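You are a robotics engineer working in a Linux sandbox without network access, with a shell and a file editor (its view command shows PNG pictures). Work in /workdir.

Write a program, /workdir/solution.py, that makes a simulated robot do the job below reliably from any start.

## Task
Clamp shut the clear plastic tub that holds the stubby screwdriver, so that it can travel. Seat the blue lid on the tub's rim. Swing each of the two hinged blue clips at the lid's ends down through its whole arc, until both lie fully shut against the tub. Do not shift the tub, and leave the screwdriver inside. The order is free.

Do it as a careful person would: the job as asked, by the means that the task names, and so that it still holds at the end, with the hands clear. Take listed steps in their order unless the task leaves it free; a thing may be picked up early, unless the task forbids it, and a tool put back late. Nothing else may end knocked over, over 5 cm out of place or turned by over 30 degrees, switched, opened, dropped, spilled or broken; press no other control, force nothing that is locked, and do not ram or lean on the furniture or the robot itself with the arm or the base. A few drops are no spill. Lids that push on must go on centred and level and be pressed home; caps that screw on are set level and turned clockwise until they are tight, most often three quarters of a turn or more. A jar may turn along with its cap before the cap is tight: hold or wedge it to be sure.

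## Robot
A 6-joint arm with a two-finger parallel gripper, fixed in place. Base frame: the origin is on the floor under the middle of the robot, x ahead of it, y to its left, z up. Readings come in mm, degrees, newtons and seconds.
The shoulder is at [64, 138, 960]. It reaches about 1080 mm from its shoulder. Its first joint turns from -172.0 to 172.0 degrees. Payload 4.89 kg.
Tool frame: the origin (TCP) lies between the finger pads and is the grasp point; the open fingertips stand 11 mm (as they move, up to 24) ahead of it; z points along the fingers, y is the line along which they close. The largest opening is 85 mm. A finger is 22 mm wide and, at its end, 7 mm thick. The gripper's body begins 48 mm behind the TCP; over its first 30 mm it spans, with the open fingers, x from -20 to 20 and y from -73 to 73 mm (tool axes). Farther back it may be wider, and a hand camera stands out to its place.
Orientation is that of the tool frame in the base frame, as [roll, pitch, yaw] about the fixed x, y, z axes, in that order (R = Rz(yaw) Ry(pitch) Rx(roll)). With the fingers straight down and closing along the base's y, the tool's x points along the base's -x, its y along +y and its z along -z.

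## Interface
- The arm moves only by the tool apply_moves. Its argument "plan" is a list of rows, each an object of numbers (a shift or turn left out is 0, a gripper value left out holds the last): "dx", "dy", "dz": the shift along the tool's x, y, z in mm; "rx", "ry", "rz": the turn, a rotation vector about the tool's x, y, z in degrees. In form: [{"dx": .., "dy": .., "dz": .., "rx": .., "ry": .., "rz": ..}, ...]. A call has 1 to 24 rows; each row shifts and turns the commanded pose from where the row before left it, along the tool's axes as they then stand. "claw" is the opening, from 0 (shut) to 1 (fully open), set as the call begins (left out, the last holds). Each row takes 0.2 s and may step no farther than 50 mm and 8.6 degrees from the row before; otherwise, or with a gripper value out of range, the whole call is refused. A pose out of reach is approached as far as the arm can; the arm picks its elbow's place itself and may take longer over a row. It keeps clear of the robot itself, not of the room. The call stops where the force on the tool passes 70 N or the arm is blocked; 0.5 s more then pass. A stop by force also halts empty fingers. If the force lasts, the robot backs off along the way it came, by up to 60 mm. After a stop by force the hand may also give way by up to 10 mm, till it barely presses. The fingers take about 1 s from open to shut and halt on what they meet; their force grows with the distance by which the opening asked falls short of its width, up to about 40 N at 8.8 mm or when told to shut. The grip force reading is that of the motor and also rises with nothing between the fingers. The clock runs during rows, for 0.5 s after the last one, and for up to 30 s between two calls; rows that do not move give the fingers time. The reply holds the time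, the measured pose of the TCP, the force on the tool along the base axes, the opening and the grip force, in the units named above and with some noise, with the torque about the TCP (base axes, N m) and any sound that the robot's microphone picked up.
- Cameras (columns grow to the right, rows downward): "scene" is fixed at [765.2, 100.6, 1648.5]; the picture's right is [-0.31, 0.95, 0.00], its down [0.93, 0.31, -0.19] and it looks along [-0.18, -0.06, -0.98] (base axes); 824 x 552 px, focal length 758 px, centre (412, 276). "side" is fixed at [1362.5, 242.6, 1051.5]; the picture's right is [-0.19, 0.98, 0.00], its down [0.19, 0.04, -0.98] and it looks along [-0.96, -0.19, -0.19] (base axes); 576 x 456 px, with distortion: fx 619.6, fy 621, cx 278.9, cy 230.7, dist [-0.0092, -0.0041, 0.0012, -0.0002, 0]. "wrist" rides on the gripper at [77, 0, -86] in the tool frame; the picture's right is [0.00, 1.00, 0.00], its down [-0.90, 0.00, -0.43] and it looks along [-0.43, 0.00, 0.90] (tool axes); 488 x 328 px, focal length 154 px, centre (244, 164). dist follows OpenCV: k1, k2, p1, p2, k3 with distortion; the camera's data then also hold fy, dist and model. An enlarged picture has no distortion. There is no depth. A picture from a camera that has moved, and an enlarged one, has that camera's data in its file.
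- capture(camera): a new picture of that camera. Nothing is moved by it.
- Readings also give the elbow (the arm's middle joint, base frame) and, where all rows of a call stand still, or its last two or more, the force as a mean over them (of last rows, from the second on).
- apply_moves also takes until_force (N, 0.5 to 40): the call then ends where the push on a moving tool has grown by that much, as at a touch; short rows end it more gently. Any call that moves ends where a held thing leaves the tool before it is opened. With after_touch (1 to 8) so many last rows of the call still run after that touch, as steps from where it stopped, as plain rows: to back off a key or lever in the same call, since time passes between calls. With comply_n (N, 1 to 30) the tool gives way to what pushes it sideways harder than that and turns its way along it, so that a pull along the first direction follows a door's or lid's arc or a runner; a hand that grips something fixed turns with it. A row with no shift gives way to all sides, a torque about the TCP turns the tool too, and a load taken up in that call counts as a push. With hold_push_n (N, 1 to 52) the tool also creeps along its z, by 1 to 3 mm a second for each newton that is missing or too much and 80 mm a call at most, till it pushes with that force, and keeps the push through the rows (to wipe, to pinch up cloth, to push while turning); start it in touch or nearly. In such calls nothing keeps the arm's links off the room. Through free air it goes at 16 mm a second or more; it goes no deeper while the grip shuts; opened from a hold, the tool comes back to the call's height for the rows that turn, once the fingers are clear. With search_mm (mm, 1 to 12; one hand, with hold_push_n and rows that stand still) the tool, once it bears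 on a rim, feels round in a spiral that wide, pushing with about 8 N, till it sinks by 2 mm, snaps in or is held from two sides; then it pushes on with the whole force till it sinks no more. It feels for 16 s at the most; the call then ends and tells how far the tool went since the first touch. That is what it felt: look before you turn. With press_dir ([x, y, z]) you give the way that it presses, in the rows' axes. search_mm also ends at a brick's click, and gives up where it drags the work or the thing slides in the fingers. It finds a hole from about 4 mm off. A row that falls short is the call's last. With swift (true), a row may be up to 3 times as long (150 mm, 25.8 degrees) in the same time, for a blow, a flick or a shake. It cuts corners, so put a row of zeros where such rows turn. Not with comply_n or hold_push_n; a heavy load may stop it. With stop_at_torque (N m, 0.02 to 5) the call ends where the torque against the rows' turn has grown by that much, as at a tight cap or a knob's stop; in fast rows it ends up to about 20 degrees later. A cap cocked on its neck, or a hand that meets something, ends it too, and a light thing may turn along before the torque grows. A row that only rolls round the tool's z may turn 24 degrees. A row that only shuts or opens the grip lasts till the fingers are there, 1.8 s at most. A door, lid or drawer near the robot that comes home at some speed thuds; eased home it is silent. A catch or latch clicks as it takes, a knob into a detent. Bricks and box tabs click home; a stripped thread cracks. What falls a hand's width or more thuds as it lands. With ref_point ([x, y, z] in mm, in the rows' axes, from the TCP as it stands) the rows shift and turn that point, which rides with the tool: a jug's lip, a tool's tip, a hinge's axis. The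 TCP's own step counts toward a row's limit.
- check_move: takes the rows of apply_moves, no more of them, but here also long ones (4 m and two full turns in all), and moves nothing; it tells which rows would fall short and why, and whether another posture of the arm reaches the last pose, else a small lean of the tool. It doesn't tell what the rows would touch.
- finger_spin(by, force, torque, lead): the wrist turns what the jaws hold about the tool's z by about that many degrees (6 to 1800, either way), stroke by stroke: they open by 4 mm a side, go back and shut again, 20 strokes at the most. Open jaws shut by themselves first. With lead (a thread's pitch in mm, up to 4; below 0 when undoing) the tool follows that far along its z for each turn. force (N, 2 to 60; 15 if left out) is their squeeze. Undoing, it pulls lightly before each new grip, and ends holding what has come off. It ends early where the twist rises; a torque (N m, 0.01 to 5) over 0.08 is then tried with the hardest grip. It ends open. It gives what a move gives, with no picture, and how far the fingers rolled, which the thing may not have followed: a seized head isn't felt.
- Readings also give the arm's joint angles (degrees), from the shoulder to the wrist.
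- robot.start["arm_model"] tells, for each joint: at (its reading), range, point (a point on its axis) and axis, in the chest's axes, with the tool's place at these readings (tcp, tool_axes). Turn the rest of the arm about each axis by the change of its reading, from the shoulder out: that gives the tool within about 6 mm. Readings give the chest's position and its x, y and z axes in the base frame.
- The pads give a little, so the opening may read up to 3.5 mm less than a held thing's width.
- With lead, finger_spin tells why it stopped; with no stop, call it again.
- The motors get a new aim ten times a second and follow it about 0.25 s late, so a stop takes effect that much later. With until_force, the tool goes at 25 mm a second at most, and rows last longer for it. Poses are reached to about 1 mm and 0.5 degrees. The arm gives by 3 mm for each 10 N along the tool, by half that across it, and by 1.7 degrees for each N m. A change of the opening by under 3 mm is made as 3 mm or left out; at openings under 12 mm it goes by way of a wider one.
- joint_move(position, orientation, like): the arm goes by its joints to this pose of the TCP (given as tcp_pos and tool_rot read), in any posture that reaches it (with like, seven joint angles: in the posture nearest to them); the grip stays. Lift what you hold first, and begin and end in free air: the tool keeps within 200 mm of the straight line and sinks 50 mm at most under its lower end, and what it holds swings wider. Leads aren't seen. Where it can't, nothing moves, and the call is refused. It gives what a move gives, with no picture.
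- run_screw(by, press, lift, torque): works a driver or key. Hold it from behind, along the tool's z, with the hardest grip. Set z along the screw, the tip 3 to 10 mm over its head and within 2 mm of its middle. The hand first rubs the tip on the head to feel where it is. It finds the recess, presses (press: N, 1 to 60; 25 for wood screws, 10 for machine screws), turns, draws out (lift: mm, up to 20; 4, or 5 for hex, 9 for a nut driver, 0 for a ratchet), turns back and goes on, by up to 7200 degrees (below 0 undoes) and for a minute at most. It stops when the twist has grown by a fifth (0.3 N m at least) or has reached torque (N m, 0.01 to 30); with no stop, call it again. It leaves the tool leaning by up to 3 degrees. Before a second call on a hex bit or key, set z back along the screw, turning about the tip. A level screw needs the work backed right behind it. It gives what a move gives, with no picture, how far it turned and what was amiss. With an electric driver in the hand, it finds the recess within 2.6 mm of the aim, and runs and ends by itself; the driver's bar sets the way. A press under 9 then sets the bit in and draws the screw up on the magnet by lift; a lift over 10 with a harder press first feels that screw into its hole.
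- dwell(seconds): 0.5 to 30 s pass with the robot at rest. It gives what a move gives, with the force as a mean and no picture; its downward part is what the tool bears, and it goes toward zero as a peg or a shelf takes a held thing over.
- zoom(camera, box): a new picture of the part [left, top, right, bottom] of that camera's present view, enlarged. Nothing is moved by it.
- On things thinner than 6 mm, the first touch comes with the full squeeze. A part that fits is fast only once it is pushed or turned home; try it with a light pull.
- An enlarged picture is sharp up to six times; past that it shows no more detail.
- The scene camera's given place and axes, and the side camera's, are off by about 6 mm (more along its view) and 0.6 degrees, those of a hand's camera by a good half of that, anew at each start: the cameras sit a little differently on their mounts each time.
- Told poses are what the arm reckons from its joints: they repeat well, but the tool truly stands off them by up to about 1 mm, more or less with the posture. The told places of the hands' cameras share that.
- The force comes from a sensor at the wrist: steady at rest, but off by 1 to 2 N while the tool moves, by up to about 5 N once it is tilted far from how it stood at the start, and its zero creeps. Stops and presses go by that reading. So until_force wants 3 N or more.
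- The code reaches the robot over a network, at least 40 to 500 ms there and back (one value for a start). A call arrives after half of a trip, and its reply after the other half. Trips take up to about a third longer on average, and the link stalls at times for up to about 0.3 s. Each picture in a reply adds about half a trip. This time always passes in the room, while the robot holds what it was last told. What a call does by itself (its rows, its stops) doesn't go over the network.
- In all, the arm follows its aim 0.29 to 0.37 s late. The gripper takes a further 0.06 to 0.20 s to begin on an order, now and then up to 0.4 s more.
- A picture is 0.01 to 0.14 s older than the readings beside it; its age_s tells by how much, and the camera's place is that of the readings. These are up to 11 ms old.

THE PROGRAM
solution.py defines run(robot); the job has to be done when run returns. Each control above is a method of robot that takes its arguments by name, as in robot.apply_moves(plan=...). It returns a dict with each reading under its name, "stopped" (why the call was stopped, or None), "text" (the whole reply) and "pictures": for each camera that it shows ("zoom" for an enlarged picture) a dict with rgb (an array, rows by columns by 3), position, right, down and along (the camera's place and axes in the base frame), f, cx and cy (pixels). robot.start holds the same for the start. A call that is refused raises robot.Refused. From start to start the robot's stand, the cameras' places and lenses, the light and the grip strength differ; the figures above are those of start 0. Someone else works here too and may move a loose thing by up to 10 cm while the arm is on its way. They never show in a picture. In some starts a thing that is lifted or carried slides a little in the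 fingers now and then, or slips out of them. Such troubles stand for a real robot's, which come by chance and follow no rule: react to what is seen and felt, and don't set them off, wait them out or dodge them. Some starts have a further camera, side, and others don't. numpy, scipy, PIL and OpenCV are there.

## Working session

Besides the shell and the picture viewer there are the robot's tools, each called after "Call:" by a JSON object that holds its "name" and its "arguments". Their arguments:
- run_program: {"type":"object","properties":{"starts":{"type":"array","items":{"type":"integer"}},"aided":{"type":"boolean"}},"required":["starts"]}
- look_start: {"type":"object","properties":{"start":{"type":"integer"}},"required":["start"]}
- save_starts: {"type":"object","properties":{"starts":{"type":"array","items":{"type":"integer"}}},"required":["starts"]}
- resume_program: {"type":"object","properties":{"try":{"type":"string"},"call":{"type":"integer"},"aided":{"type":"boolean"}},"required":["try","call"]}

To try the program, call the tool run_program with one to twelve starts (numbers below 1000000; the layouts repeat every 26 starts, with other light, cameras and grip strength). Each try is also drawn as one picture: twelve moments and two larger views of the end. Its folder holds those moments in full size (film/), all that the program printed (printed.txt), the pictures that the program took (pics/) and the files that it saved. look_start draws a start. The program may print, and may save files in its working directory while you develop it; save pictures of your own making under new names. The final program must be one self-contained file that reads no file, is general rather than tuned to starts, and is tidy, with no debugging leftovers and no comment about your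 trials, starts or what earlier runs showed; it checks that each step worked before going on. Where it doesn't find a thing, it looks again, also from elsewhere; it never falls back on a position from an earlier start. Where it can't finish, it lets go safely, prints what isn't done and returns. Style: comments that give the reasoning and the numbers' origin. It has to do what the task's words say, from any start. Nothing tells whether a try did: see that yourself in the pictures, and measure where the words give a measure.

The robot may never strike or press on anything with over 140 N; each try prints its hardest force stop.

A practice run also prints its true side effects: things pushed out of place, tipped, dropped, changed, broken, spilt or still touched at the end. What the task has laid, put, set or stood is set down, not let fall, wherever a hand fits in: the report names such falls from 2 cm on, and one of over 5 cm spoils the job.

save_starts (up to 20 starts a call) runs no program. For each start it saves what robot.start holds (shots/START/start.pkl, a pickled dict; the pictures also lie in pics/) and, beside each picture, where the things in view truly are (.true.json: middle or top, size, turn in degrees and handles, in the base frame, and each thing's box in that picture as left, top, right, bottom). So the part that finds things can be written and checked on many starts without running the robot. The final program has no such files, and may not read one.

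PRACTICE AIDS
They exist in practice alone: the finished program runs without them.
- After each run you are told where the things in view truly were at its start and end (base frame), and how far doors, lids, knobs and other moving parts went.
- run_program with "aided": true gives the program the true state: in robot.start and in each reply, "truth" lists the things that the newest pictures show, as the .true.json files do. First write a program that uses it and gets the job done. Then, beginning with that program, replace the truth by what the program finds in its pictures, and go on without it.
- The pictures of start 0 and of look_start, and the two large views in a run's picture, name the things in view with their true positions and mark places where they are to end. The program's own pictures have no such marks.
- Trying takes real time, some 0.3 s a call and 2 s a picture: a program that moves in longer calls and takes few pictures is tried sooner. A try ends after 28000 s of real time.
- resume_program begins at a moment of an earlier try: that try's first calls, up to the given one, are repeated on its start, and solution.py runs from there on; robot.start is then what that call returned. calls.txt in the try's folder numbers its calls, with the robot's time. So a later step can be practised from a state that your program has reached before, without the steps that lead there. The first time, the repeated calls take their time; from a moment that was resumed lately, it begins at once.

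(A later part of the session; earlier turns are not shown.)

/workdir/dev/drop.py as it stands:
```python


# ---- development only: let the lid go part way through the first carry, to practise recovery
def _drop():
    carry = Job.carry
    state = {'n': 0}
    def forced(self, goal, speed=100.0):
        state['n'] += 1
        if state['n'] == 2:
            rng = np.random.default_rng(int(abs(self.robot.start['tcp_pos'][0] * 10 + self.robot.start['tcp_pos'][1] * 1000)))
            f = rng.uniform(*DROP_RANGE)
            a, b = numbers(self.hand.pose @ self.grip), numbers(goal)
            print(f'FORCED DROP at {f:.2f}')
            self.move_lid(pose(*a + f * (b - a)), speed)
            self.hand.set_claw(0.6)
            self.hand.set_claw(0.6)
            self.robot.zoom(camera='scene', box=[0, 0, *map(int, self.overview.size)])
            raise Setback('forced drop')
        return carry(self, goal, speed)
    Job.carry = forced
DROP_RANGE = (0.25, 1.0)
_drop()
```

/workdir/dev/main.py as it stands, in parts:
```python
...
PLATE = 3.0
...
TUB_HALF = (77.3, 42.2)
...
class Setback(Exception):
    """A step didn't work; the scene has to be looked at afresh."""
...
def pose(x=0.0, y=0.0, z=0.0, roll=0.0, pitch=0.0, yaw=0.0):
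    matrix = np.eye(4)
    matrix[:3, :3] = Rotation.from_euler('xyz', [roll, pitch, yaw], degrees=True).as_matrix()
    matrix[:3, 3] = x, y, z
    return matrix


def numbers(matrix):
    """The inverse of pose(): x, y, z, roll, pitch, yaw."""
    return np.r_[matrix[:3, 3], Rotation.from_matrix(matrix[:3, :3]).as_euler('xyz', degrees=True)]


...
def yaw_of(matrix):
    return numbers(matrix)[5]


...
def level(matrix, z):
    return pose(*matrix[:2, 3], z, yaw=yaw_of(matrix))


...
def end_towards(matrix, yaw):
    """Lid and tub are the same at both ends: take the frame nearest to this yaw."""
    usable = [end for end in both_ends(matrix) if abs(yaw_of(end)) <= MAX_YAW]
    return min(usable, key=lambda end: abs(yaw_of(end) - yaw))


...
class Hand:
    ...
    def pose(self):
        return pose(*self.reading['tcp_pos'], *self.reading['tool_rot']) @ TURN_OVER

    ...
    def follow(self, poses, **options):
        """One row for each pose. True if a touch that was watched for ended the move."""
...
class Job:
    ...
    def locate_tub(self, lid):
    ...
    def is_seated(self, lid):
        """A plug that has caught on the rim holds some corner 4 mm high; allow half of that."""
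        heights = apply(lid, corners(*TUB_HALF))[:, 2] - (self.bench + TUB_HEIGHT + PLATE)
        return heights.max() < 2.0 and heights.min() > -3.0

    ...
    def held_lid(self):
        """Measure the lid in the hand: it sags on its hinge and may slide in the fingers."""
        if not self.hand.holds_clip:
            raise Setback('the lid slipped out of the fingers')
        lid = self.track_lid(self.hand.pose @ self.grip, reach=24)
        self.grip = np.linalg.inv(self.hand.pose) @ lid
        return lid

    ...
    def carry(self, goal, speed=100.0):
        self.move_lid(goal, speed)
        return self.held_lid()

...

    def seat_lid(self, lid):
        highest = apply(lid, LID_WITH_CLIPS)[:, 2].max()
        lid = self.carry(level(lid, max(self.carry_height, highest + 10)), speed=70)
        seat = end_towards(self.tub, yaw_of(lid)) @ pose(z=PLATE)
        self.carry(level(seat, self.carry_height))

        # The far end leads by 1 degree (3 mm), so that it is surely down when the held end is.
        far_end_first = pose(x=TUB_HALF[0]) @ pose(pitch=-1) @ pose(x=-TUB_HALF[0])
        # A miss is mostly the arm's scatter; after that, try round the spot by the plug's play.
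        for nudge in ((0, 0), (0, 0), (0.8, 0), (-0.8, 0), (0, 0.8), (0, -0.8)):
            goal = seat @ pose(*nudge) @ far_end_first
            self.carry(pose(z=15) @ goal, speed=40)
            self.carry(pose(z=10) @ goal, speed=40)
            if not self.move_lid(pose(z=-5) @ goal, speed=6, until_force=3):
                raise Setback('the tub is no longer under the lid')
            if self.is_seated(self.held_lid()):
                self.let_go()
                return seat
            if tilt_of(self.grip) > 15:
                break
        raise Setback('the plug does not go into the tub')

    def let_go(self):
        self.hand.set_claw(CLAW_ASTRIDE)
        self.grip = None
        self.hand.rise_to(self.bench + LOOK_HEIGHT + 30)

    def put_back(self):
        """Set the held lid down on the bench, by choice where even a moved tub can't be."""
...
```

```bash
cd /workdir; sed -i 's/heights.min() > -3.0/heights.min() > -5.0/' dev/main.py; cat dev/main.py dev/dbg.py > solution.py
```

```text
(no output)
```

Call:
{"name": "run_program", "arguments": {"starts": [5,6,11,13,20,22]}}

```text
start 5: the program ran to its end; ended at 119 s after 75 calls; force stops 0; side effects: none; picture: runs/015_start5/film.png
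truly, at the start (base frame, mm): spares tub middle [770.0, 300.0, 790.0], turned -90.0 degrees; right lid clip middle [740.0, -45.0, 767.0], turned to 99.9 degrees (shut 0.0, open 100.0); left lid clip middle [740.0, 145.0, 767.0], turned to 99.9 degrees (shut 0.0, open 100.0); tub lid middle [740.0, 50.0, 763.0], turned -90.0 degrees; third propeller nut middle [928.0, -56.0, 869.0], turned -90.0 degrees
truly, at the end (base frame, mm): spares tub middle [770.0, 300.0, 790.0], turned -90.0 degrees; right lid clip middle [771.0, 214.0, 812.0], turned to 0.1 degrees (shut 0.0, open 100.0); left lid clip middle [771.0, 384.0, 812.0], turned to 0.2 degrees (shut 0.0, open 100.0); tub lid middle [771.0, 299.0, 819.0], turned -90.0 degrees; stubby screwdriver middle [770.0, 300.0, 778.0], turned -90.0 degrees; usb supply plug middle [980.0, 260.0, 783.0], turned -90.0 degrees; cell checker middle [1025.0, 375.0, 770.0], turned -78.0 degrees; servo tester mains plug middle [1035.0, 510.0, 785.0], turned -90.0 degrees; servo tester mains cord middle [994.0, 549.0, 770.0]; third propeller nut middle [928.0, -56.0, 869.0], turned -90.0 degrees; fireproof charging mat middle [1125.0, 395.0, 762.0], turned -90.0 degrees; third motor middle [928.0, -56.0, 834.0], turned to 0.0 degrees (shut 0.0, open 360.0)
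truly, parts that move: right lid clip turns from 0 (shut) to 100 (open) degrees: 99.9 at the start, 0.1 to 100 on the way, 0.1 at the end; left lid clip turns from 0 (shut) to 100 (open) degrees: 99.9 at the start, 0.2 to 100 on the way, 0.2 at the end; third motor turns from 0 (shut) to 360 (open) degrees: 0 at the start, 0 to 0 on the way, 0 at the end; notebook cover turns from 0 (shut) to 180 (open) degrees: -0 at the start, -0 to -0 on the way, -0 at the end; top drawer unit drawer slides from 0 (shut) to 455 (open) mm: 0 at the start, 0 to 0 on the way, 0 at the end
Setback: stopped in row 7: the held thing left the tool; the commanded pose is now the measured one
The lid is seated and both clips are shut.

start 6: the program ran to its end; ended at 146 s after 77 calls; force stops 0; side effects: none; picture: runs/015_start6/film.png
truly, at the start (base frame, mm): spares tub middle [770.0, 250.0, 790.0], turned -90.0 degrees; right lid clip middle [740.0, -95.0, 767.0], turned to 99.9 degrees (shut 0.0, open 100.0); left lid clip middle [740.0, 95.0, 767.0], turned to 99.9 degrees (shut 0.0, open 100.0)
truly, at the end (base frame, mm): spares tub middle [770.0, 250.0, 790.0], turned -90.0 degrees; right lid clip middle [770.0, 164.0, 812.0], turned to 0.1 degrees (shut 0.0, open 100.0); left lid clip middle [771.0, 334.0, 812.0], turned to 0.2 degrees (shut 0.0, open 100.0); tub lid middle [771.0, 249.0, 819.0], turned -90.0 degrees; stubby screwdriver middle [770.0, 250.0, 778.0], turned -90.0 degrees; usb supply plug middle [980.0, 210.0, 783.0], turned -90.0 degrees; cell checker middle [1025.0, 325.0, 770.0], turned -78.0 degrees; servo tester mains plug middle [1035.0, 460.0, 785.0], turned -90.0 degrees; servo tester mains cord middle [994.0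, 499.0, 770.0]; bench scale tare button middle [916.0, 566.0, 779.0], slid to -0.0 (shut 0.0, open 2.0); third propeller nut middle [928.0, -106.0, 869.0], turned -90.0 degrees; fireproof charging mat middle [1125.0, 345.0, 762.0], turned -90.0 degrees; third motor middle [928.0, -106.0, 834.0], turned to 0.0 degrees (shut 0.0, open 360.0)
truly, parts that move: right lid clip turns from 0 (shut) to 100 (open) degrees: 99.9 at the start, 0.1 to 100 on the way, 0.1 at the end; left lid clip turns from 0 (shut) to 100 (open) degrees: 99.9 at the start, 0.2 to 100 on the way, 0.2 at the end; third motor turns from 0 (shut) to 360 (open) degrees: 0 at the start, 0 to 0 on the way, 0 at the end; bench scale tare button slides from 0 (shut) to 2 (open) mm: -0 at the start, -0 to -0 on the way, -0 at the end; notebook cover turns from 0 (shut) to 180 (open) degrees: -0 at the start, -0 to -0 on the way, -0 at the end; top drawer unit drawer slides from 0 (shut) to 455 (open) mm: 0 at the start, 0 to 0 on the way, 0 at the end; servo tester knob turns from 0 (shut) to 180 (open) degrees: 90 at the start, 90 to 90 on the way, 90 at the end
The lid is seated and both clips are shut.

start 11: the program ran to its end; ended at 94 s after 53 calls; force stops 0; side effects: none; picture: runs/015_start11/film.png
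truly, at the start (base frame, mm): spares tub middle [770.0, 300.0, 790.0], turned -90.0 degrees; right lid clip middle [740.0, -45.0, 767.0], turned to 99.9 degrees (shut 0.0, open 100.0); left lid clip middle [740.0, 145.0, 767.0], turned to 99.9 degrees (shut 0.0, open 100.0)
truly, at the end (base frame, mm): spares tub middle [770.0, 300.0, 790.0], turned -90.0 degrees; right lid clip middle [771.0, 214.0, 812.0], turned to 0.1 degrees (shut 0.0, open 100.0); left lid clip middle [770.0, 384.0, 812.0], turned to 0.2 degrees (shut 0.0, open 100.0); tub lid middle [770.0, 299.0, 819.0], turned -90.0 degrees; stubby screwdriver middle [770.0, 300.0, 778.0], turned -90.0 degrees; usb supply plug middle [980.0, 260.0, 783.0], turned -90.0 degrees; cell checker middle [1025.0, 375.0, 770.0], turned -78.0 degrees; servo tester mains plug middle [1035.0, 510.0, 785.0], turned -90.0 degrees; servo tester mains cord middle [994.0, 549.0, 770.0]; bench scale tare button middle [916.0, 616.0, 779.0], slid to -0.0 (shut 0.0, open 2.0); third propeller nut middle [928.0, -56.0, 869.0], turned -90.0 degrees; fireproof charging mat middle [1125.0, 395.0, 762.0], turned -90.0 degrees; third motor middle [928.0, -56.0, 834.0], turned to 0.0 degrees (shut 0.0, open 360.0)
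truly, parts that move: right lid clip turns from 0 (shut) to 100 (open) degrees: 99.9 at the start, 0.1 to 100 on the way, 0.1 at the end; left lid clip turns from 0 (shut) to 100 (open) degrees: 99.9 at the start, 0.2 to 100 on the way, 0.2 at the end; third motor turns from 0 (shut) to 360 (open) degrees: 0 at the start, 0 to 0 on the way, 0 at the end; bench scale tare button slides from 0 (shut) to 2 (open) mm: -0 at the start, -0 to -0 on the way, -0 at the end; notebook cover turns from 0 (shut) to 180 (open) degrees: -0 at the start, -0 to -0 on the way, -0 at the end; fourth motor turns from 0 (shut) to 360 (open) degrees: 0 at the start, 0 to 0 on the way, 0 at the end; top drawer unit drawer slides from 0 (shut) to 455 (open) mm: 0 at the start, 0 to 0 on the way, 0 at the end; servo tester knob turns from 0 (shut) to 180 (open) degrees: 90 at the start, 90 to 90 on the way, 90 at the end
The lid is seated and both clips are shut.

start 13: the program ran to its end; ended at 87 s after 53 calls; force stops 0; side effects: none; picture: runs/015_start13/film.png
truly, at the start (base frame, mm): spares tub middle [770.0, 350.0, 790.0], turned -90.0 degrees; right lid clip middle [740.0, 5.0, 767.0], turned to 99.9 degrees (shut 0.0, open 100.0); left lid clip middle [740.0, 195.0, 767.0], turned to 99.9 degrees (shut 0.0, open 100.0)
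truly, at the end (base frame, mm): spares tub middle [770.0, 349.0, 790.0], turned -90.0 degrees; right lid clip middle [770.0, 264.0, 812.0], turned to 0.1 degrees (shut 0.0, open 100.0); left lid clip middle [771.0, 434.0, 812.0], turned to 0.2 degrees (shut 0.0, open 100.0); tub lid middle [770.0, 349.0, 819.0], turned -90.0 degrees; stubby screwdriver middle [770.0, 349.0, 778.0], turned -90.0 degrees; usb supply plug middle [980.0, 310.0, 783.0], turned -90.0 degrees; cell checker middle [1025.0, 425.0, 770.0], turned -78.0 degrees; servo tester mains plug middle [1035.0, 560.0, 785.0], turned -90.0 degrees; servo tester mains cord middle [994.0, 599.0, 770.0]; bench scale tare button middle [916.0, 666.0, 779.0], slid to -0.0 (shut 0.0, open 2.0); third propeller nut middle [928.0, -6.0, 869.0], turned -90.0 degrees; fireproof charging mat middle [1125.0, 445.0, 762.0], turned -90.0 degrees; third motor middle [928.0, -6.0, 834.0], turned to 0.0 degrees (shut 0.0, open 360.0)
truly, parts that move: right lid clip turns from 0 (shut) to 100 (open) degrees: 99.9 at the start, 0.1 to 100 on the way, 0.1 at the end; left lid clip turns from 0 (shut) to 100 (open) degrees: 99.9 at the start, 0.2 to 100 on the way, 0.2 at the end; third motor turns from 0 (shut) to 360 (open) degrees: 0 at the start, 0 to 0 on the way, 0 at the end; bench scale tare button slides from 0 (shut) to 2 (open) mm: -0 at the start, -0 to -0 on the way, -0 at the end; notebook cover turns from 0 (shut) to 180 (open) degrees: -0 at the start, -0 to -0 on the way, -0 at the end; top drawer unit drawer slides from 0 (shut) to 455 (open) mm: 0 at the start, 0 to 0 on the way, 0 at the end; servo tester knob turns from 0 (shut) to 180 (open) degrees: 90 at the start, 90 to 90 on the way, 90 at the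 end; servo tester switch turns from -22 (shut) to 22 (open) degrees: -22 at the start, -22 to -22 on the way, -22 at the end
The lid is seated and both clips are shut.

start 20: the program ran to its end; ended at 87 s after 53 calls; force stops 0; side effects: none; picture: runs/015_start20/film.png
truly, at the start (base frame, mm): spares tub middle [770.0, 300.0, 790.0], turned -90.0 degrees; right lid clip middle [740.0, -45.0, 767.0], turned to 99.9 degrees (shut 0.0, open 100.0); left lid clip middle [740.0, 145.0, 767.0], turned to 99.9 degrees (shut 0.0, open 100.0); third propeller nut middle [928.0, -56.0, 869.0], turned -90.0 degrees; tub lid middle [740.0, 50.0, 763.0], turned -90.0 degrees
truly, at the end (base frame, mm): spares tub middle [770.0, 300.0, 790.0], turned -90.0 degrees; right lid clip middle [771.0, 214.0, 812.0], turned to 0.1 degrees (shut 0.0, open 100.0); left lid clip middle [771.0, 385.0, 812.0], turned to 0.2 degrees (shut 0.0, open 100.0); tub lid middle [771.0, 300.0, 819.0], turned -90.0 degrees; stubby screwdriver middle [770.0, 300.0, 778.0], turned -90.0 degrees; usb supply plug middle [980.0, 260.0, 783.0], turned -90.0 degrees; cell checker middle [1025.0, 375.0, 770.0], turned -78.0 degrees; servo tester mains plug middle [1035.0, 510.0, 785.0], turned -90.0 degrees; servo tester mains cord middle [994.0, 549.0, 770.0]; third propeller nut middle [928.0, -56.0, 869.0], turned -90.0 degrees; fireproof charging mat middle [1125.0, 395.0, 762.0], turned -90.0 degrees; third motor middle [928.0, -56.0, 834.0], turned to 0.0 degrees (shut 0.0, open 360.0)
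truly, parts that move: right lid clip turns from 0 (shut) to 100 (open) degrees: 99.9 at the start, 0.1 to 100 on the way, 0.1 at the end; left lid clip turns from 0 (shut) to 100 (open) degrees: 99.9 at the start, 0.2 to 100 on the way, 0.2 at the end; third motor turns from 0 (shut) to 360 (open) degrees: 0 at the start, 0 to 0 on the way, 0 at the end; notebook cover turns from 0 (shut) to 180 (open) degrees: -0 at the start, -0 to -0 on the way, -0 at the end; top drawer unit drawer slides from 0 (shut) to 455 (open) mm: 0 at the start, 0 to 0 on the way, 0 at the end; servo tester knob turns from 0 (shut) to 180 (open) degrees: 90 at the start, 90 to 90 on the way, 90 at the end
The lid is seated and both clips are shut.

start 22: the program ran to its end; ended at 106 s after 59 calls; force stops 0; side effects: none; picture: runs/015_start22/film.png
truly, at the start (base frame, mm): spares tub middle [770.0, 300.0, 790.0], turned -90.0 degrees; right lid clip middle [740.0, -45.0, 767.0], turned to 99.9 degrees (shut 0.0, open 100.0); left lid clip middle [740.0, 145.0, 767.0], turned to 99.9 degrees (shut 0.0, open 100.0)
truly, at the end (base frame, mm): spares tub middle [770.0, 300.0, 790.0], turned -90.0 degrees; right lid clip middle [770.0, 215.0, 812.0], turned to 0.1 degrees (shut 0.0, open 100.0); left lid clip middle [770.0, 385.0, 812.0], turned to 0.2 degrees (shut 0.0, open 100.0); tub lid middle [770.0, 300.0, 819.0], turned -90.0 degrees; stubby screwdriver middle [770.0, 300.0, 778.0], turned -90.0 degrees; usb supply plug middle [980.0, 260.0, 783.0], turned -90.0 degrees; cell checker middle [1025.0, 375.0, 770.0], turned -78.0 degrees; servo tester mains plug middle [1035.0, 510.0, 785.0], turned -90.0 degrees; servo tester mains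 cord middle [994.0, 549.0, 770.0]; third propeller nut middle [928.0, -55.0, 869.0], turned -90.0 degrees; fireproof charging mat middle [1125.0, 395.0, 762.0], turned -90.0 degrees; third motor middle [928.0, -55.0, 834.0], turned to 0.0 degrees (shut 0.0, open 360.0)
truly, parts that move: right lid clip turns from 0 (shut) to 100 (open) degrees: 99.9 at the start, 0.1 to 100 on the way, 0.1 at the end; left lid clip turns from 0 (shut) to 100 (open) degrees: 99.9 at the start, 0.2 to 100 on the way, 0.2 at the end; third motor turns from 0 (shut) to 360 (open) degrees: 0 at the start, 0 to 0 on the way, 0 at the end; notebook cover turns from 0 (shut) to 180 (open) degrees: -0 at the start, -0 to -0 on the way, -0 at the end; top drawer unit drawer slides from 0 (shut) to 455 (open) mm: 0 at the start, 0 to 0 on the way, 0 at the end; servo tester knob turns from 0 (shut) to 180 (open) degrees: 90 at the start, 90 to 90 on the way, 90 at the end
The lid is seated and both clips are shut.
```

```bash
cd /workdir; for s in 6 22; do echo "== $s"; sed -n '/^fit_mount/p;/^locate_tub/p;/^pick_lid/,/^seat_lid/p' runs/015_start$s/trace.txt | cut -c1-125; done; echo; for d in runs/01[2-5]_start*; do echo $d $(sed -n '/^pick_lid/,/^seat_lid/p' $d/trace.txt | grep -c 'is_seated False') $(grep ^locate_tub $d/trace.txt | tail -1) $(grep -A3 '^seat_lid \[' $d/trace.txt | grep fit_outline | tail -1); done
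```

```text
== 6
fit_mount [-1.8  1.7  0.6 -0.1 -0.1  0. ] [740.7  -0.5 765.2   0.    0.   89.7] 1.00
locate_tub [771.  249.1 818.2   0.    0.  -90.3]
pick_lid [740.9  -0.2 766.8   0.1  -0.1 -90.1]
   move 49.5 [739.8 -97.4 867.3   0.1   0.1 -90.3] F [-0.5, -1.0, -1.2] 44.1  
fit_outline [740.5   0.3 847.6   0.3  -1.9 -90. ] 1.00
   move 55.2 [769.  150.5 867.7   0.    1.8 -90.3] F [0.2, -0.6, -0.8] 44.1  
fit_outline [769.9 248.5 851.1   0.3  -0.2 -90.1] 0.98
   move 57.6 [769.5 151.  854.2  -0.2   1.3 -90.3] F [0.1, -1.3, -0.1] 44.1  
fit_outline [770.1 248.7 836.7   0.   -0.8 -90.1] 0.98
   move 59.9 [770.  151.7 850.1  -0.2   1.3 -90.3] F [-0.5, -1.5, -0.4] 44.1  
fit_outline [770.6 249.7 832.7  -0.   -0.7 -90.1] 0.98
   move 63.4 [770.2 150.9 843.1  -0.1   1.3 -90.3] F [-0.4, -0.4, 1.4] 44.1 stopped in row 9: the force on the tool changed b
fit_outline [770.9 248.4 827.    0.1   0.3 -90.1] 1.00
is_seated False
   move 65.8 [770.1 151.9 854.2  -0.5  -0.2 -90.5] F [0.2, -0.7, -0.4] 44.1  
fit_outline [771.1 249.3 834.1  -0.2  -2.4 -90.3] 0.98
   move 68.2 [769.8 151.1 849.4  -0.4   0.9 -90.5] F [0.0, -1.2, -0.3] 44.1  
fit_outline [770.9 248.7 831.3  -0.2  -1.2 -90.3] 0.98
   move 71.7 [770.3 151.  843.3  -0.3   1.  -90.5] F [-0.4, -0.7, 1.2] 44.1 stopped in row 9: the force on the tool changed b
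fit_outline [771.  248.5 827.    0.    0.2 -90.3] 1.00
is_seated False
   move 74.2 [770.3 151.5 854.4  -0.4  -0.2 -90.5] F [-0.2, -0.5, -0.2] 44.1  
fit_outline [771.2 248.9 834.3  -0.2  -2.4 -90.4] 0.98
   move 76.4 [770.1 150.4 849.1   0.    1.  -90.5] F [-0.3, -0.6, 0.1] 44.1  
fit_outline [771.5 248.1 831.3   0.3  -1.1 -90.3] 0.98
   move 79.9 [770.1 150.  843.1   0.1   1.1 -90.5] F [-0.2, -0.1, 1.1] 44.1 stopped in row 9: the force on the tool changed b
fit_outline [771.1 247.7 826.6   0.3   0.1 -90.4] 1.00
is_seated False
   move 82.2 [769.8 153.8 854.2  -0.5   0.  -90.5] F [0.0, -0.6, -0.7] 44.1  
fit_outline [770.8 251.  834.6  -0.3  -2.1 -90.4] 0.98
   move 84.5 [770.  153.  849.3  -0.4   1.1 -90.5] F [0.0, -0.9, -0.3] 44.1  
fit_outline [771.1 250.6 831.3  -0.2  -1.  -90.4] 0.98
   move 88.6 [770.3 152.8 839.1  -0.4   1.5 -90.5] F [-0.1, -0.9, 1.2] 44.1 stopped in row 12: the force on the tool changed 
fit_outline [771.4 250.7 825.   -0.2   1.4 -90.4] 1.00
is_seated False
   move 91.1 [770.3 152.7 854.4  -0.2  -1.5 -90.5] F [0.3, -0.3, -0.7] 44.1  
fit_outline [771.1 249.6 833.    0.1  -3.2 -90.4] 1.00
   move 93.2 [771.3 151.  849.8  -0.3   0.7 -90.5] F [-0.3, -0.5, -0.2] 44.1  
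fit_outline [772.3 248.9 831.4   0.   -1.2 -90.4] 0.98
   move 97.4 [770.9 151.3 839.3  -0.2   0.8 -90.5] F [-0.1, -0.9, 1.1] 44.1 stopped in row 12: the force on the tool changed 
fit_outline [771.7 249.  822.9   0.1   0.  -90.4] 1.00
is_seated True
   move 99.9 [770.9 151.3 839.3  -0.2   0.8 -90.5] F [0.1, -0.9, 0.2] 59.8  ['heard: snap']
   move 101.8 [770.8 151.4 914.4  -0.2   0.8 -90.5] F [-0.3, -0.7, -0.3] 59.8  
seat_lid [771.  249.1 823.    0.    0.  -90.3]
== 22
fit_mount [-4.9  0.   0.2 -1.  -0.1  0. ] [740.   49.5 764.6   0.    0.   90. ] 1.00
locate_tub [769.8 300.  817.6   0.    0.  -90.1]
pick_lid [740.1  50.7 766.7  -0.1  -0.4 -90.1]
   move 44.9 [739.5 -46.5 866.9   0.    0.  -90.2] F [0.6, -0.1, -0.2] 43.9  
fit_outline [739.6  51.2 847.8  -0.2  -1.8 -90.1] 1.00
   move 50.0 [769.4 201.8 865.8   0.2   1.7 -90.3] F [0.5, 0.4, -0.5] 43.9  
fit_outline [769.8 299.8 849.7   0.3  -0.2 -90.2] 1.00
   move 52.1 [769.3 202.4 853.5   0.1   0.9 -90.3] F [0.0, -0.2, -0.1] 43.9  
fit_outline [769.4 300.3 836.5   0.1  -0.9 -90.2] 1.00
   move 53.8 [770.6 202.  848.    0.1   0.9 -90.3] F [0.0, 0.3, 0.0] 43.9  
fit_outline [770.7 299.9 830.9   0.1  -0.9 -90.2] 1.00
   move 56.7 [770.7 202.  842.1   0.2   0.9 -90.1] F [0.3, -0.2, -0.2] 43.9 stopped in row 9: the force on the tool changed b
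fit_outline [770.6 300.  825.2   0.2  -1.  -90. ] 1.00
is_seated False
   move 58.7 [769.4 202.1 853.3   0.2   0.8 -90.1] F [0.4, -0.1, -0.5] 43.9  
fit_outline [769.1 299.5 835.5   0.2  -1.1 -90. ] 1.00
   move 60.4 [769.7 202.6 849.4  -0.2   0.4 -90.1] F [0.2, 0.2, -0.8] 43.9  
fit_outline [769.5 300.2 831.4  -0.2  -1.4 -90. ] 1.00
   move 63.9 [770.2 202.9 839.2  -0.2   0.5 -90.1] F [0.4, 0.0, 1.0] 43.9 stopped in row 11: the force on the tool changed by
fit_outline [770.  300.4 822.7  -0.2  -0.3 -90. ] 1.00
is_seated True
   move 65.8 [770.2 202.7 839.2  -0.5   0.9 -90.1] F [0.6, 0.4, 0.2] 60.0  ['heard: snap']
   move 67.4 [769.8 202.4 914.7  -0.2   0.9 -90.1] F [0.3, 0.0, -0.3] 60.0  
seat_lid [769.8 300.  822.8   0.    0.  -90.1]

runs/012_start2 0 locate_tub [770.7 299.9 808.9 0. 0. -90.1] fit_outline [770.8 300. 823.1 -0.2 0.2 89.9] 1.00
runs/013_start10 0 locate_tub [769.8 349.2 818.9 0. 0. -89.9] fit_outline [769.3 349.3 821.5 0.1 0.2 90. ] 1.00
runs/013_start11 0 locate_tub [770.6 299.4 825.2 0. 0. -90. ] fit_outline [771. 298.7 823.3 -0.2 0.2 90. ] 1.00
runs/013_start12 0 locate_tub [770.4 249.2 819.5 0. 0. -89.9] fit_outline [770.6 248.7 822.4 -0. 0.2 90.2] 1.00
runs/013_start3 0 locate_tub [769.6 249.4 816.2 0. 0. -90.2] fit_outline [768.9 248.6 823.4 0.3 0.4 89.9] 1.00
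runs/013_start4 0 locate_tub [770.7 350.8 818.4 0. 0. -89.9] fit_outline [770.9 350.4 822.6 -0.2 0.3 90.1] 1.00
runs/013_start5 0 locate_tub [769.9 299.1 819.4 0. 0. -90. ] fit_outline [770.1 298.9 822.6 -0.1 0.2 90.1] 1.00
runs/013_start6 1 locate_tub [771.4 249.2 818.6 0. 0. -90.3] fit_outline [771.2 248.5 822.9 -0.3 0.1 89.7] 1.00
runs/013_start7 0 locate_tub [770.8 350.3 818.9 0. 0. -90.1] fit_outline [770.8 349.8 821.6 -0.2 0.2 89.9] 1.00
runs/013_start8 0 locate_tub [768.6 300.2 813.1 0. 0. -89.8] fit_outline [768.7 300. 823. 0.1 0.4 90. ] 1.00
runs/013_start9 0 locate_tub [768.7 250.1 812.4 0. 0. -89.9] fit_outline [768.6 249.8 822.1 0.2 0.3 90.1] 1.00
runs/014_start11 0 locate_tub [770.9 299.4 825.3 0. 0. -90. ] fit_outline [771.4 298.8 823.1 -0.2 0.2 89.9] 1.00
runs/014_start13 0 locate_tub [770. 351.7 818.7 0. 0. -89.8] fit_outline [770.2 351.2 823.5 0.1 0.2 89.9] 1.00
runs/014_start15 0 locate_tub [769.5 251. 824.5 0. 0. -89.7] fit_outline [769.8 250.5 823.4 0.3 0.3 90.3] 1.00
runs/014_start17 0 locate_tub [770.3 298.9 806. 0. 0. -90. ] fit_outline [770.9 298.7 823.7 -0.1 0.2 90. ] 1.00
runs/014_start5 0 locate_tub [769.8 299.1 819.5 0. 0. -90. ] fit_outline [769.5 298.8 823.5 0.1 0.2 90. ] 1.00
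runs/014_start6 0 locate_tub [771. 249.2 818.4 0. 0. -90.2] fit_outline [770.4 248.8 823.3 -0.4 0. 89.9] 1.00
runs/015_start11 0 locate_tub [770.7 299.4 825.4 0. 0. -90. ] fit_outline [771.4 298.9 823.2 -0.1 0.2 89.9] 1.00
runs/015_start13 0 locate_tub [770. 351.6 818.8 0. 0. -89.8] fit_outline [770.4 351.3 823.4 -0.1 0.1 90. ] 1.00
runs/015_start20 0 locate_tub [769.8 300. 818.6 0. 0. -90.4] fit_outline [770.1 299.8 823.2 -0.2 0.3 89.7] 1.00
runs/015_start22 1 locate_tub [769.8 300. 817.6 0. 0. -90.1] fit_outline [769.9 299.5 823.5 0.3 0.3 90. ] 1.00
runs/015_start5 1 locate_tub [769.8 298.9 819.8 0. 0. -89.9] fit_outline [770.6 298.4 823.1 -0. 0.2 89.9] 1.00
runs/015_start6 4 locate_tub [771. 249.1 818.2 0. 0. -90.3] fit_outline [771.7 248.7 822.9 0. -0. 89.6] 1.00
```

```bash
cd /workdir; cat > dev/exp_seat.py <<'EOF'


def _seat_experiment(self, lid):
    np.set_printoptions(precision=1, suppress=True, linewidth=200)
    out = open('exp.txt', 'w')
    lid = self.carry(level(lid, self.carry_height), speed=70)
    seat = end_towards(self.tub, yaw_of(lid)) @ pose(z=PLATE)
    self.carry(level(seat, self.carry_height))
    for nudge in ((0, 0), (0, 0), (0, 0.9), (0, -0.9), (1.2, 0), (-1.2, 0), (0, 1.4), (0, -1.4), (0.9, 0.9), (-0.9, -0.9)):
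        for radius, lead in ((0.0, 1.0), (0.8, 1.5)):
            goal = seat @ pose(*nudge) @ pose(x=TUB_HALF[0]) @ pose(pitch=-lead) @ pose(x=-TUB_HALF[0])
            self.carry(pose(z=15) @ goal, speed=40)
            self.carry(pose(z=10) @ goal, speed=40)
            turns = np.radians(60 * np.arange(24))
            path = [pose(radius * np.cos(t), radius * np.sin(t), z) @ goal @ np.linalg.inv(self.grip)
                    for t, z in zip(turns, np.linspace(9, -4, 24))]
            touched = self.hand.follow(path, until_force=3)
            lid = self.held_lid()
            ok = self.is_seated(lid)
            print(nudge, radius, touched, 'SEATED' if ok else 'miss  ', numbers(np.linalg.inv(seat) @ lid), 'grip', numbers(self.grip)[3:], file=out, flush=True)
    self.put_back(); self.let_go()
    self.tub = self.locate_tub(self.lid_rest)
    print('tub now', numbers(np.linalg.inv(seat) @ self.tub), file=out, flush=True)
    raise SystemExit
Job.seat_lid = _seat_experiment
_run = run
def run(robot):
    try: _run(robot)
    except SystemExit: pass
EOF
cat dev/main.py dev/exp_seat.py > solution.py
```

```text
(no output)
```

Call:
{"name": "run_program", "arguments": {"starts": [6,22,9]}}

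```text
start 6: the program ran to its end; ended at 278 s after 153 calls; force stops 0; side effects: none; picture: runs/016_start6/film.png
truly, at the start (base frame, mm): spares tub middle [770.0, 250.0, 790.0], turned -90.0 degrees; right lid clip middle [740.0, -95.0, 767.0], turned to 99.9 degrees (shut 0.0, open 100.0); left lid clip middle [740.0, 95.0, 767.0], turned to 99.9 degrees (shut 0.0, open 100.0)
truly, at the end (base frame, mm): spares tub middle [771.0, 249.0, 790.0], turned -90.0 degrees; right lid clip middle [732.0, -153.0, 767.0], turned to 100.0 degrees (shut 0.0, open 100.0); left lid clip middle [732.0, 37.0, 767.0], turned to 100.0 degrees (shut 0.0, open 100.0); stubby screwdriver middle [771.0, 249.0, 778.0], turned -90.0 degrees; usb supply plug middle [980.0, 210.0, 783.0], turned -90.0 degrees; tub lid middle [732.0, -58.0, 763.0], turned -90.0 degrees; cell checker middle [1025.0, 325.0, 770.0], turned -78.0 degrees; third propeller nut middle [928.0, -106.0, 869.0], turned -90.0 degrees; third motor middle [928.0, -106.0, 834.0], turned to 0.0 degrees (shut 0.0, open 360.0); yellow note pad middle [1091.0, 54.0, 763.0], turned 73.0 degrees; servo tester mains plug middle [1035.0, 460.0, 785.0], turned -90.0 degrees; servo tester mains cord middle [994.0, 499.0, 770.0]; black motor screw middle [1021.0, -83.0, 763.0], turned 145.0 degrees; fireproof charging mat middle [1125.0, 345.0, 762.0], turned -90.0 degrees; bench scale tare button middle [916.0, 566.0, 779.0], slid to -0.0 (shut 0.0, open 2.0); blue pen middle [1159.0, 99.0, 765.0], turned -163.0 degrees
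truly, parts that move: right lid clip turns from 0 (shut) to 100 (open) degrees: 99.9 at the start, 97.1 to 100 on the way, 100 at the end; left lid clip turns from 0 (shut) to 100 (open) degrees: 99.9 at the start, 99.9 to 100 on the way, 100 at the end; third motor turns from 0 (shut) to 360 (open) degrees: 0 at the start, 0 to 0 on the way, 0 at the end; fourth motor turns from 0 (shut) to 360 (open) degrees: 0 at the start, 0 to 0 on the way, 0 at the end; bench scale tare button slides from 0 (shut) to 2 (open) mm: -0 at the start, -0 to -0 on the way, -0 at the end

start 22: the program ran to its end; ended at 241 s after 153 calls; force stops 0; side effects: none; picture: runs/016_start22/film.png
truly, at the start (base frame, mm): spares tub middle [770.0, 300.0, 790.0], turned -90.0 degrees; right lid clip middle [740.0, -45.0, 767.0], turned to 99.9 degrees (shut 0.0, open 100.0); left lid clip middle [740.0, 145.0, 767.0], turned to 99.9 degrees (shut 0.0, open 100.0)
truly, at the end (base frame, mm): spares tub middle [770.0, 300.0, 790.0], turned -90.0 degrees; right lid clip middle [734.0, -103.0, 767.0], turned to 100.0 degrees (shut 0.0, open 100.0); left lid clip middle [734.0, 87.0, 767.0], turned to 100.0 degrees (shut 0.0, open 100.0); stubby screwdriver middle [770.0, 300.0, 778.0], turned -90.0 degrees; usb supply plug middle [980.0, 260.0, 783.0], turned -90.0 degrees; tub lid middle [734.0, -8.0, 763.0], turned -90.0 degrees; cell checker middle [1025.0, 375.0, 770.0], turned -78.0 degrees; third propeller nut middle [928.0, -55.0, 869.0], turned -90.0 degrees; third motor middle [928.0, -55.0, 834.0], turned to 0.0 degrees (shut 0.0, open 360.0); yellow note pad middle [1091.0, 104.0, 763.0], turned 73.0 degrees; servo tester mains plug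 middle [1035.0, 510.0, 785.0], turned -90.0 degrees; servo tester mains cord middle [994.0, 549.0, 770.0]; black motor screw middle [1021.0, -33.0, 763.0], turned 145.0 degrees; fireproof charging mat middle [1125.0, 395.0, 762.0], turned -90.0 degrees; notebook cover middle [1171.0, 263.0, 773.0], turned to -0.0 degrees (shut 0.0, open 180.0); blue pen middle [1159.0, 149.0, 765.0], turned -163.0 degrees
truly, parts that move: right lid clip turns from 0 (shut) to 100 (open) degrees: 99.9 at the start, 97.9 to 100 on the way, 100 at the end; left lid clip turns from 0 (shut) to 100 (open) degrees: 99.9 at the start, 99.9 to 100 on the way, 100 at the end; third motor turns from 0 (shut) to 360 (open) degrees: 0 at the start, 0 to 0 on the way, 0 at the end; notebook cover turns from 0 (shut) to 180 (open) degrees: -0 at the start, -0 to -0 on the way, -0 at the end

start 9: the program ran to its end; ended at 210 s after 153 calls; force stops 0; side effects: none; picture: runs/016_start9/film.png
truly, at the start (base frame, mm): spares tub middle [770.0, 250.0, 790.0], turned -90.0 degrees; right lid clip middle [740.0, -95.0, 767.0], turned to 99.9 degrees (shut 0.0, open 100.0); left lid clip middle [740.0, 95.0, 767.0], turned to 99.9 degrees (shut 0.0, open 100.0); tub lid middle [740.0, 0.0, 763.0], turned -90.0 degrees; third propeller nut middle [928.0, -105.0, 869.0], turned -90.0 degrees
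truly, at the end (base frame, mm): spares tub middle [770.0, 250.0, 790.0], turned -90.0 degrees; right lid clip middle [734.0, -153.0, 767.0], turned to 100.0 degrees (shut 0.0, open 100.0); left lid clip middle [734.0, 37.0, 767.0], turned to 100.0 degrees (shut 0.0, open 100.0); stubby screwdriver middle [770.0, 251.0, 778.0], turned -90.0 degrees; usb supply plug middle [980.0, 210.0, 783.0], turned -90.0 degrees; tub lid middle [734.0, -58.0, 763.0], turned -90.0 degrees; cell checker middle [1025.0, 325.0, 770.0], turned -78.0 degrees; third propeller nut middle [928.0, -105.0, 869.0], turned -90.0 degrees; third motor middle [928.0, -105.0, 834.0], turned to 0.0 degrees (shut 0.0, open 360.0); yellow note pad middle [1091.0, 54.0, 763.0], turned 73.0 degrees; servo tester mains cord middle [994.0, 499.0, 770.0]; fireproof charging mat middle [1125.0, 345.0, 762.0], turned -90.0 degrees; blue pen middle [1159.0, 99.0, 765.0], turned -163.0 degrees; notebook cover middle [1171.0, 213.0, 773.0], turned to -0.0 degrees (shut 0.0, open 180.0); white notebook middle [1171.0, 213.0, 766.0], turned 4.0 degrees; black flight battery middle [1131.0, 8.0, 777.0], turned -113.0 degrees
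truly, parts that move: right lid clip turns from 0 (shut) to 100 (open) degrees: 99.9 at the start, 97.9 to 100 on the way, 100 at the end; left lid clip turns from 0 (shut) to 100 (open) degrees: 99.9 at the start, 99.9 to 100 on the way, 100 at the end; third motor turns from 0 (shut) to 360 (open) degrees: 0 at the start, 0 to 0 on the way, 0 at the end; notebook cover turns from 0 (shut) to 180 (open) degrees: -0 at the start, -0 to -0 on the way, -0 at the end
```

```bash
cd /workdir; for s in 6 22 9; do echo == $s; cat runs/016_start$s/exp.txt; done
```

```text
== 6
(0, 0) 0.0 True miss   [ 0.6  0.   4.   0.2 -0.   0.1] grip [ 0.4 -1.   0.2]
(0, 0) 0.8 True SEATED [-0.1  0.5  0.1  0.2  0.1  0. ] grip [ 0.4 -0.4  0.2]
(0, 0) 0.0 True SEATED [ 0.1  0.8  0.7 -0.3  0.1  0. ] grip [ 0.4 -1.1  0.2]
(0, 0) 0.8 True SEATED [-0.4  0.4  0.   0.2  0.1 -0. ] grip [ 0.3 -0.4  0.1]
(0, 0.9) 0.0 True SEATED [-0.6  1.8 -0.   0.  -0.  -0. ] grip [ 0.3 -0.9  0.1]
(0, 0.9) 0.8 True SEATED [-0.3  2.2  0.   0.2  0.  -0. ] grip [ 0.4 -0.6  0.1]
(0, -0.9) 0.0 True miss   [-0.1 -0.6  4.  -0.3  0.4 -0.1] grip [ 0.4 -0.6  0.1]
(0, -0.9) 0.8 True miss   [ 0.4 -1.1  3.8  0.  -0.1  0.3] grip [ 0.4 -0.6  0.1]
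(1.2, 0) 0.0 True miss   [ 1.   0.7  3.5  0.1 -0.4 -0.2] grip [ 0.3 -1.4  0.1]
(1.2, 0) 0.8 True miss   [ 1.8  0.6  3.3  0.  -0.5 -0.1] grip [ 0.3 -1.2  0.1]
(-1.2, 0) 0.0 True miss   [-1.4  0.9  1.9 -0.   1.4 -0.1] grip [0.4 0.  0.1]
(-1.2, 0) 0.8 True miss   [-0.8 -0.2  3.9 -0.4  0.3  0.3] grip [ 0.3  0.1 -0. ]
(0, 1.4) 0.0 True miss   [ 0.3  1.7  3.8  0.1 -0.1  0.1] grip [ 0.4 -1.   0. ]
(0, 1.4) 0.8 True SEATED [0.3 2.2 0.  0.1 0.1 0.1] grip [ 0.4 -0.3  0.1]
(0, -1.4) 0.0 True miss   [-0.4 -0.7  4.4 -0.1  0.5 -0.3] grip [ 0.4 -0.5 -0. ]
(0, -1.4) 0.8 True miss   [ 0.7 -1.3  3.6 -0.2 -0.   0.2] grip [ 0.4 -0.3 -0. ]
(0.9, 0.9) 0.0 True miss   [ 0.8  1.9  4.1  0.2  0.1 -0.2] grip [ 0.5 -1.   0. ]
(0.9, 0.9) 0.8 True SEATED [ 1.2  1.1  0.1 -0.3 -0.1  0.3] grip [ 0.4 -0.6 -0.1]
(-0.9, -0.9) 0.0 True miss   [-0.3 -0.3  3.8 -0.1  0.2 -0.2] grip [ 0.4 -0.7 -0.1]
(-0.9, -0.9) 0.8 True miss   [-1.3 -0.6  4.1 -0.7  0.6  0.2] grip [ 0.3 -0.1 -0.1]
tub now [ 1.   0.8 -3.   0.   0.   0.2]
== 22
(0, 0) 0.0 True SEATED [-0.1  0.3  0.4  0.2  0.1  0.2] grip [-0.3 -0.8  0.2]
(0, 0) 0.8 True SEATED [ 0.1  0.9  0.2  0.1 -0.  -0.2] grip [-0.2 -0.3  0.2]
(0, 0) 0.0 True SEATED [ 0.1  0.8 -0.2  0.1 -0.3 -0.3] grip [-0.3 -1.   0.1]
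(0, 0) 0.8 True SEATED [ 0.3  0.2  0.1 -0.2 -0.2  0.2] grip [-0.3 -0.6  0.2]
(0, 0.9) 0.0 True SEATED [-0.1  1.   0.   0.  -0.3 -0.1] grip [-0.3 -1.2  0.1]
(0, 0.9) 0.8 True SEATED [0.5 1.2 0.6 0.1 0.3 0.4] grip [-0.3 -0.2  0.1]
(0, -0.9) 0.0 True SEATED [ 0.   0.4 -0.1 -0.1 -0.3 -0.3] grip [-0.3 -0.9  0.2]
(0, -0.9) 0.8 True SEATED [ 0.3 -0.7 -0.2  0.1 -0.3  0. ] grip [-0.3 -0.9  0.1]
(1.2, 0) 0.0 True miss   [ 1.4  0.5  3.9 -0.1 -0.2  0.1] grip [-0.3 -1.1  0.1]
(1.2, 0) 0.8 True miss   [ 2.  -0.2  3.3 -0.2 -0.8  0. ] grip [-0.3 -1.1  0.1]
(-1.2, 0) 0.0 True SEATED [-0.7 -0.4  0.3  0.2  0.1  0. ] grip [-0.2 -1.1  0.1]
(-1.2, 0) 0.8 True SEATED [-1.1  1.   0.1  0.2 -0.1 -0.1] grip [-0.1 -0.5  0.1]
(0, 1.4) 0.0 True miss   [0.1 1.8 4.5 0.  0.2 0. ] grip [-0.2 -1.   0.1]
(0, 1.4) 0.8 True SEATED [ 0.1  2.4 -0.1 -0.  -0.2  0.1] grip [-0.2 -0.4  0.1]
(0, -1.4) 0.0 True miss   [-0.4 -1.5  4.8 -0.3  0.7 -0. ] grip [-0.3 -0.5  0.1]
(0, -1.4) 0.8 True miss   [-0.3 -0.1  4.4 -0.3  0.5  0. ] grip [-0.2 -0.1  0. ]
(0.9, 0.9) 0.0 True miss   [ 1.   1.5  4.  -0.2 -0.2 -0. ] grip [-0.2 -1.   0.1]
(0.9, 0.9) 0.8 True miss   [ 1.1  2.   4.9 -0.1  0.5 -0. ] grip [-0.2 -0.2  0.1]
(-0.9, -0.9) 0.0 True SEATED [-1.1  0.1 -0.3  0.2 -0.3 -0.1] grip [-0.2 -1.1  0.1]
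(-0.9, -0.9) 0.8 True SEATED [-0.8  0.1  0.   0.1 -0.2  0. ] grip [-0.1 -0.8  0. ]
tub now [ 0.2 -0.5 -3.   0.   0.  -0. ]
== 9
(0, 0) 0.0 True miss   [ 0.3 -0.1  2.3 -0.2 -0.8 -0. ] grip [ 0.4 -1.6  0.1]
(0, 0) 0.8 True SEATED [ 0.5  0.3 -0.2  0.2 -0.2 -0. ] grip [ 0.5 -0.5  0.1]
(0, 0) 0.0 True SEATED [ 0.2 -0.1 -0.2  0.  -0.2  0. ] grip [ 0.4 -1.   0.1]
(0, 0) 0.8 True SEATED [ 0.7 -0.1 -0.1  0.2 -0.2 -0. ] grip [ 0.5 -0.4  0.1]
(0, 0.9) 0.0 True SEATED [ 0.4  0.9 -0.4  0.  -0.2 -0. ] grip [ 0.4 -0.8  0.1]
(0, 0.9) 0.8 True SEATED [0.2 2.  0.5 0.1 0.4 0. ] grip [ 0.4 -0.1  0.1]
(0, -0.9) 0.0 True miss   [-0.1 -1.   3.4 -0.2 -0.   0. ] grip [ 0.5 -0.5  0.1]
(0, -0.9) 0.8 True SEATED [-0.  -0.1  0.4  0.2  0.4  0.1] grip [ 0.5 -0.2  0.1]
(1.2, 0) 0.0 True SEATED [ 1.  -0.1  0.  -0.1 -0.1  0.2] grip [ 0.4 -0.9  0.1]
(1.2, 0) 0.8 True SEATED [ 2.  -0.3 -0.2  0.2 -0.2 -0.3] grip [ 0.5 -0.3  0.1]
(-1.2, 0) 0.0 True miss   [-0.8  0.5  2.   0.3  1.3 -0.2] grip [0.5 0.  0.1]
(-1.2, 0) 0.8 True miss   [-2.3 -0.5  2.6 -0.2  0.7 -0.1] grip [0.1 0.1 0.1]
(0, 1.4) 0.0 True miss   [-0.3  1.2  3.9 -0.2 -0.1  0.3] grip [ 0.1 -0.4  0.1]
(0, 1.4) 0.8 True miss   [ 0.6  2.4  3.9 -0.1 -0.1 -0.2] grip [ 0.4 -0.7  0.1]
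(0, -1.4) 0.0 True miss   [-0.1 -1.3  4.  -0.   0.2  0.1] grip [ 0.4 -0.7  0.1]
(0, -1.4) 0.8 True SEATED [-0.3 -2.  -0.   0.1 -0.2 -0.1] grip [ 0.4 -0.4  0.1]
(0.9, 0.9) 0.0 True miss   [ 1.   1.   3.8  0.1  0.  -0. ] grip [ 0.4 -0.9  0.1]
(0.9, 0.9) 0.8 True miss   [ 1.   1.3  4.1  0.1  0.3 -0. ] grip [ 0.4 -0.2  0.1]
(-0.9, -0.9) 0.0 True miss   [-1.4 -0.8  1.9 -0.   1.3 -0. ] grip [0.4 0.  0.1]
(-0.9, -0.9) 0.8 True SEATED [-0.7  0.2 -0.4  0.  -0.2  0.1] grip [ 0.3 -0.5  0.1]
tub now [-0.3 -0.3 -3.   0.   0.   0.1]
```

```bash
cd /workdir; python3 - <<'EOF'
s=open('dev/main.py').read()
a=s.index('        # The far end leads by 1 degree'); b=s.index('            if self.is_seated(self.held_lid()):')
s=s[:a]+'''        # The far end leads by 1.5 degrees (4 mm), so that it is surely down when the held end is.
        # That is less than the lid's sag, so the hinge takes it up and the grip doesn't slide.
        far_end_first = pose(x=TUB_HALF[0]) @ pose(pitch=-1.5) @ pose(x=-TUB_HALF[0])
        # A miss is mostly the arm's scatter; after that, try round the spot by the plug's play.
        for nudge in ((0, 0), (0, 0), (0, 1), (0, -1), (1, 0), (-1, 0)):
            goal = seat @ pose(*nudge) @ far_end_first
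            self.carry(pose(z=15) @ goal, speed=40)
            self.carry(pose(z=10) @ goal, speed=40)
            if not self.circle_down(goal):
                raise Setback('the tub is no longer under the lid')
'''+s[b:]
s=s.replace('''    def seat_lid(self, lid):''','''    def circle_down(self, goal):
        """Lower the lid till it bears, in circles of twice the arm's scatter: the plug finds the mouth."""
        path = [pose(0.8 * np.cos(turn), 0.8 * np.sin(turn), z) @ goal @ np.linalg.inv(self.grip)
                for turn, z in zip(np.radians(60 * np.arange(24)), np.linspace(9, -5, 24))]
        return self.hand.follow(path, until_force=3)

    def seat_lid(self, lid):''')
open('dev/main.py','w').write(s)
EOF
cat dev/main.py dev/drop.py dev/dbg.py > solution.py
```

```text
(no output)
```

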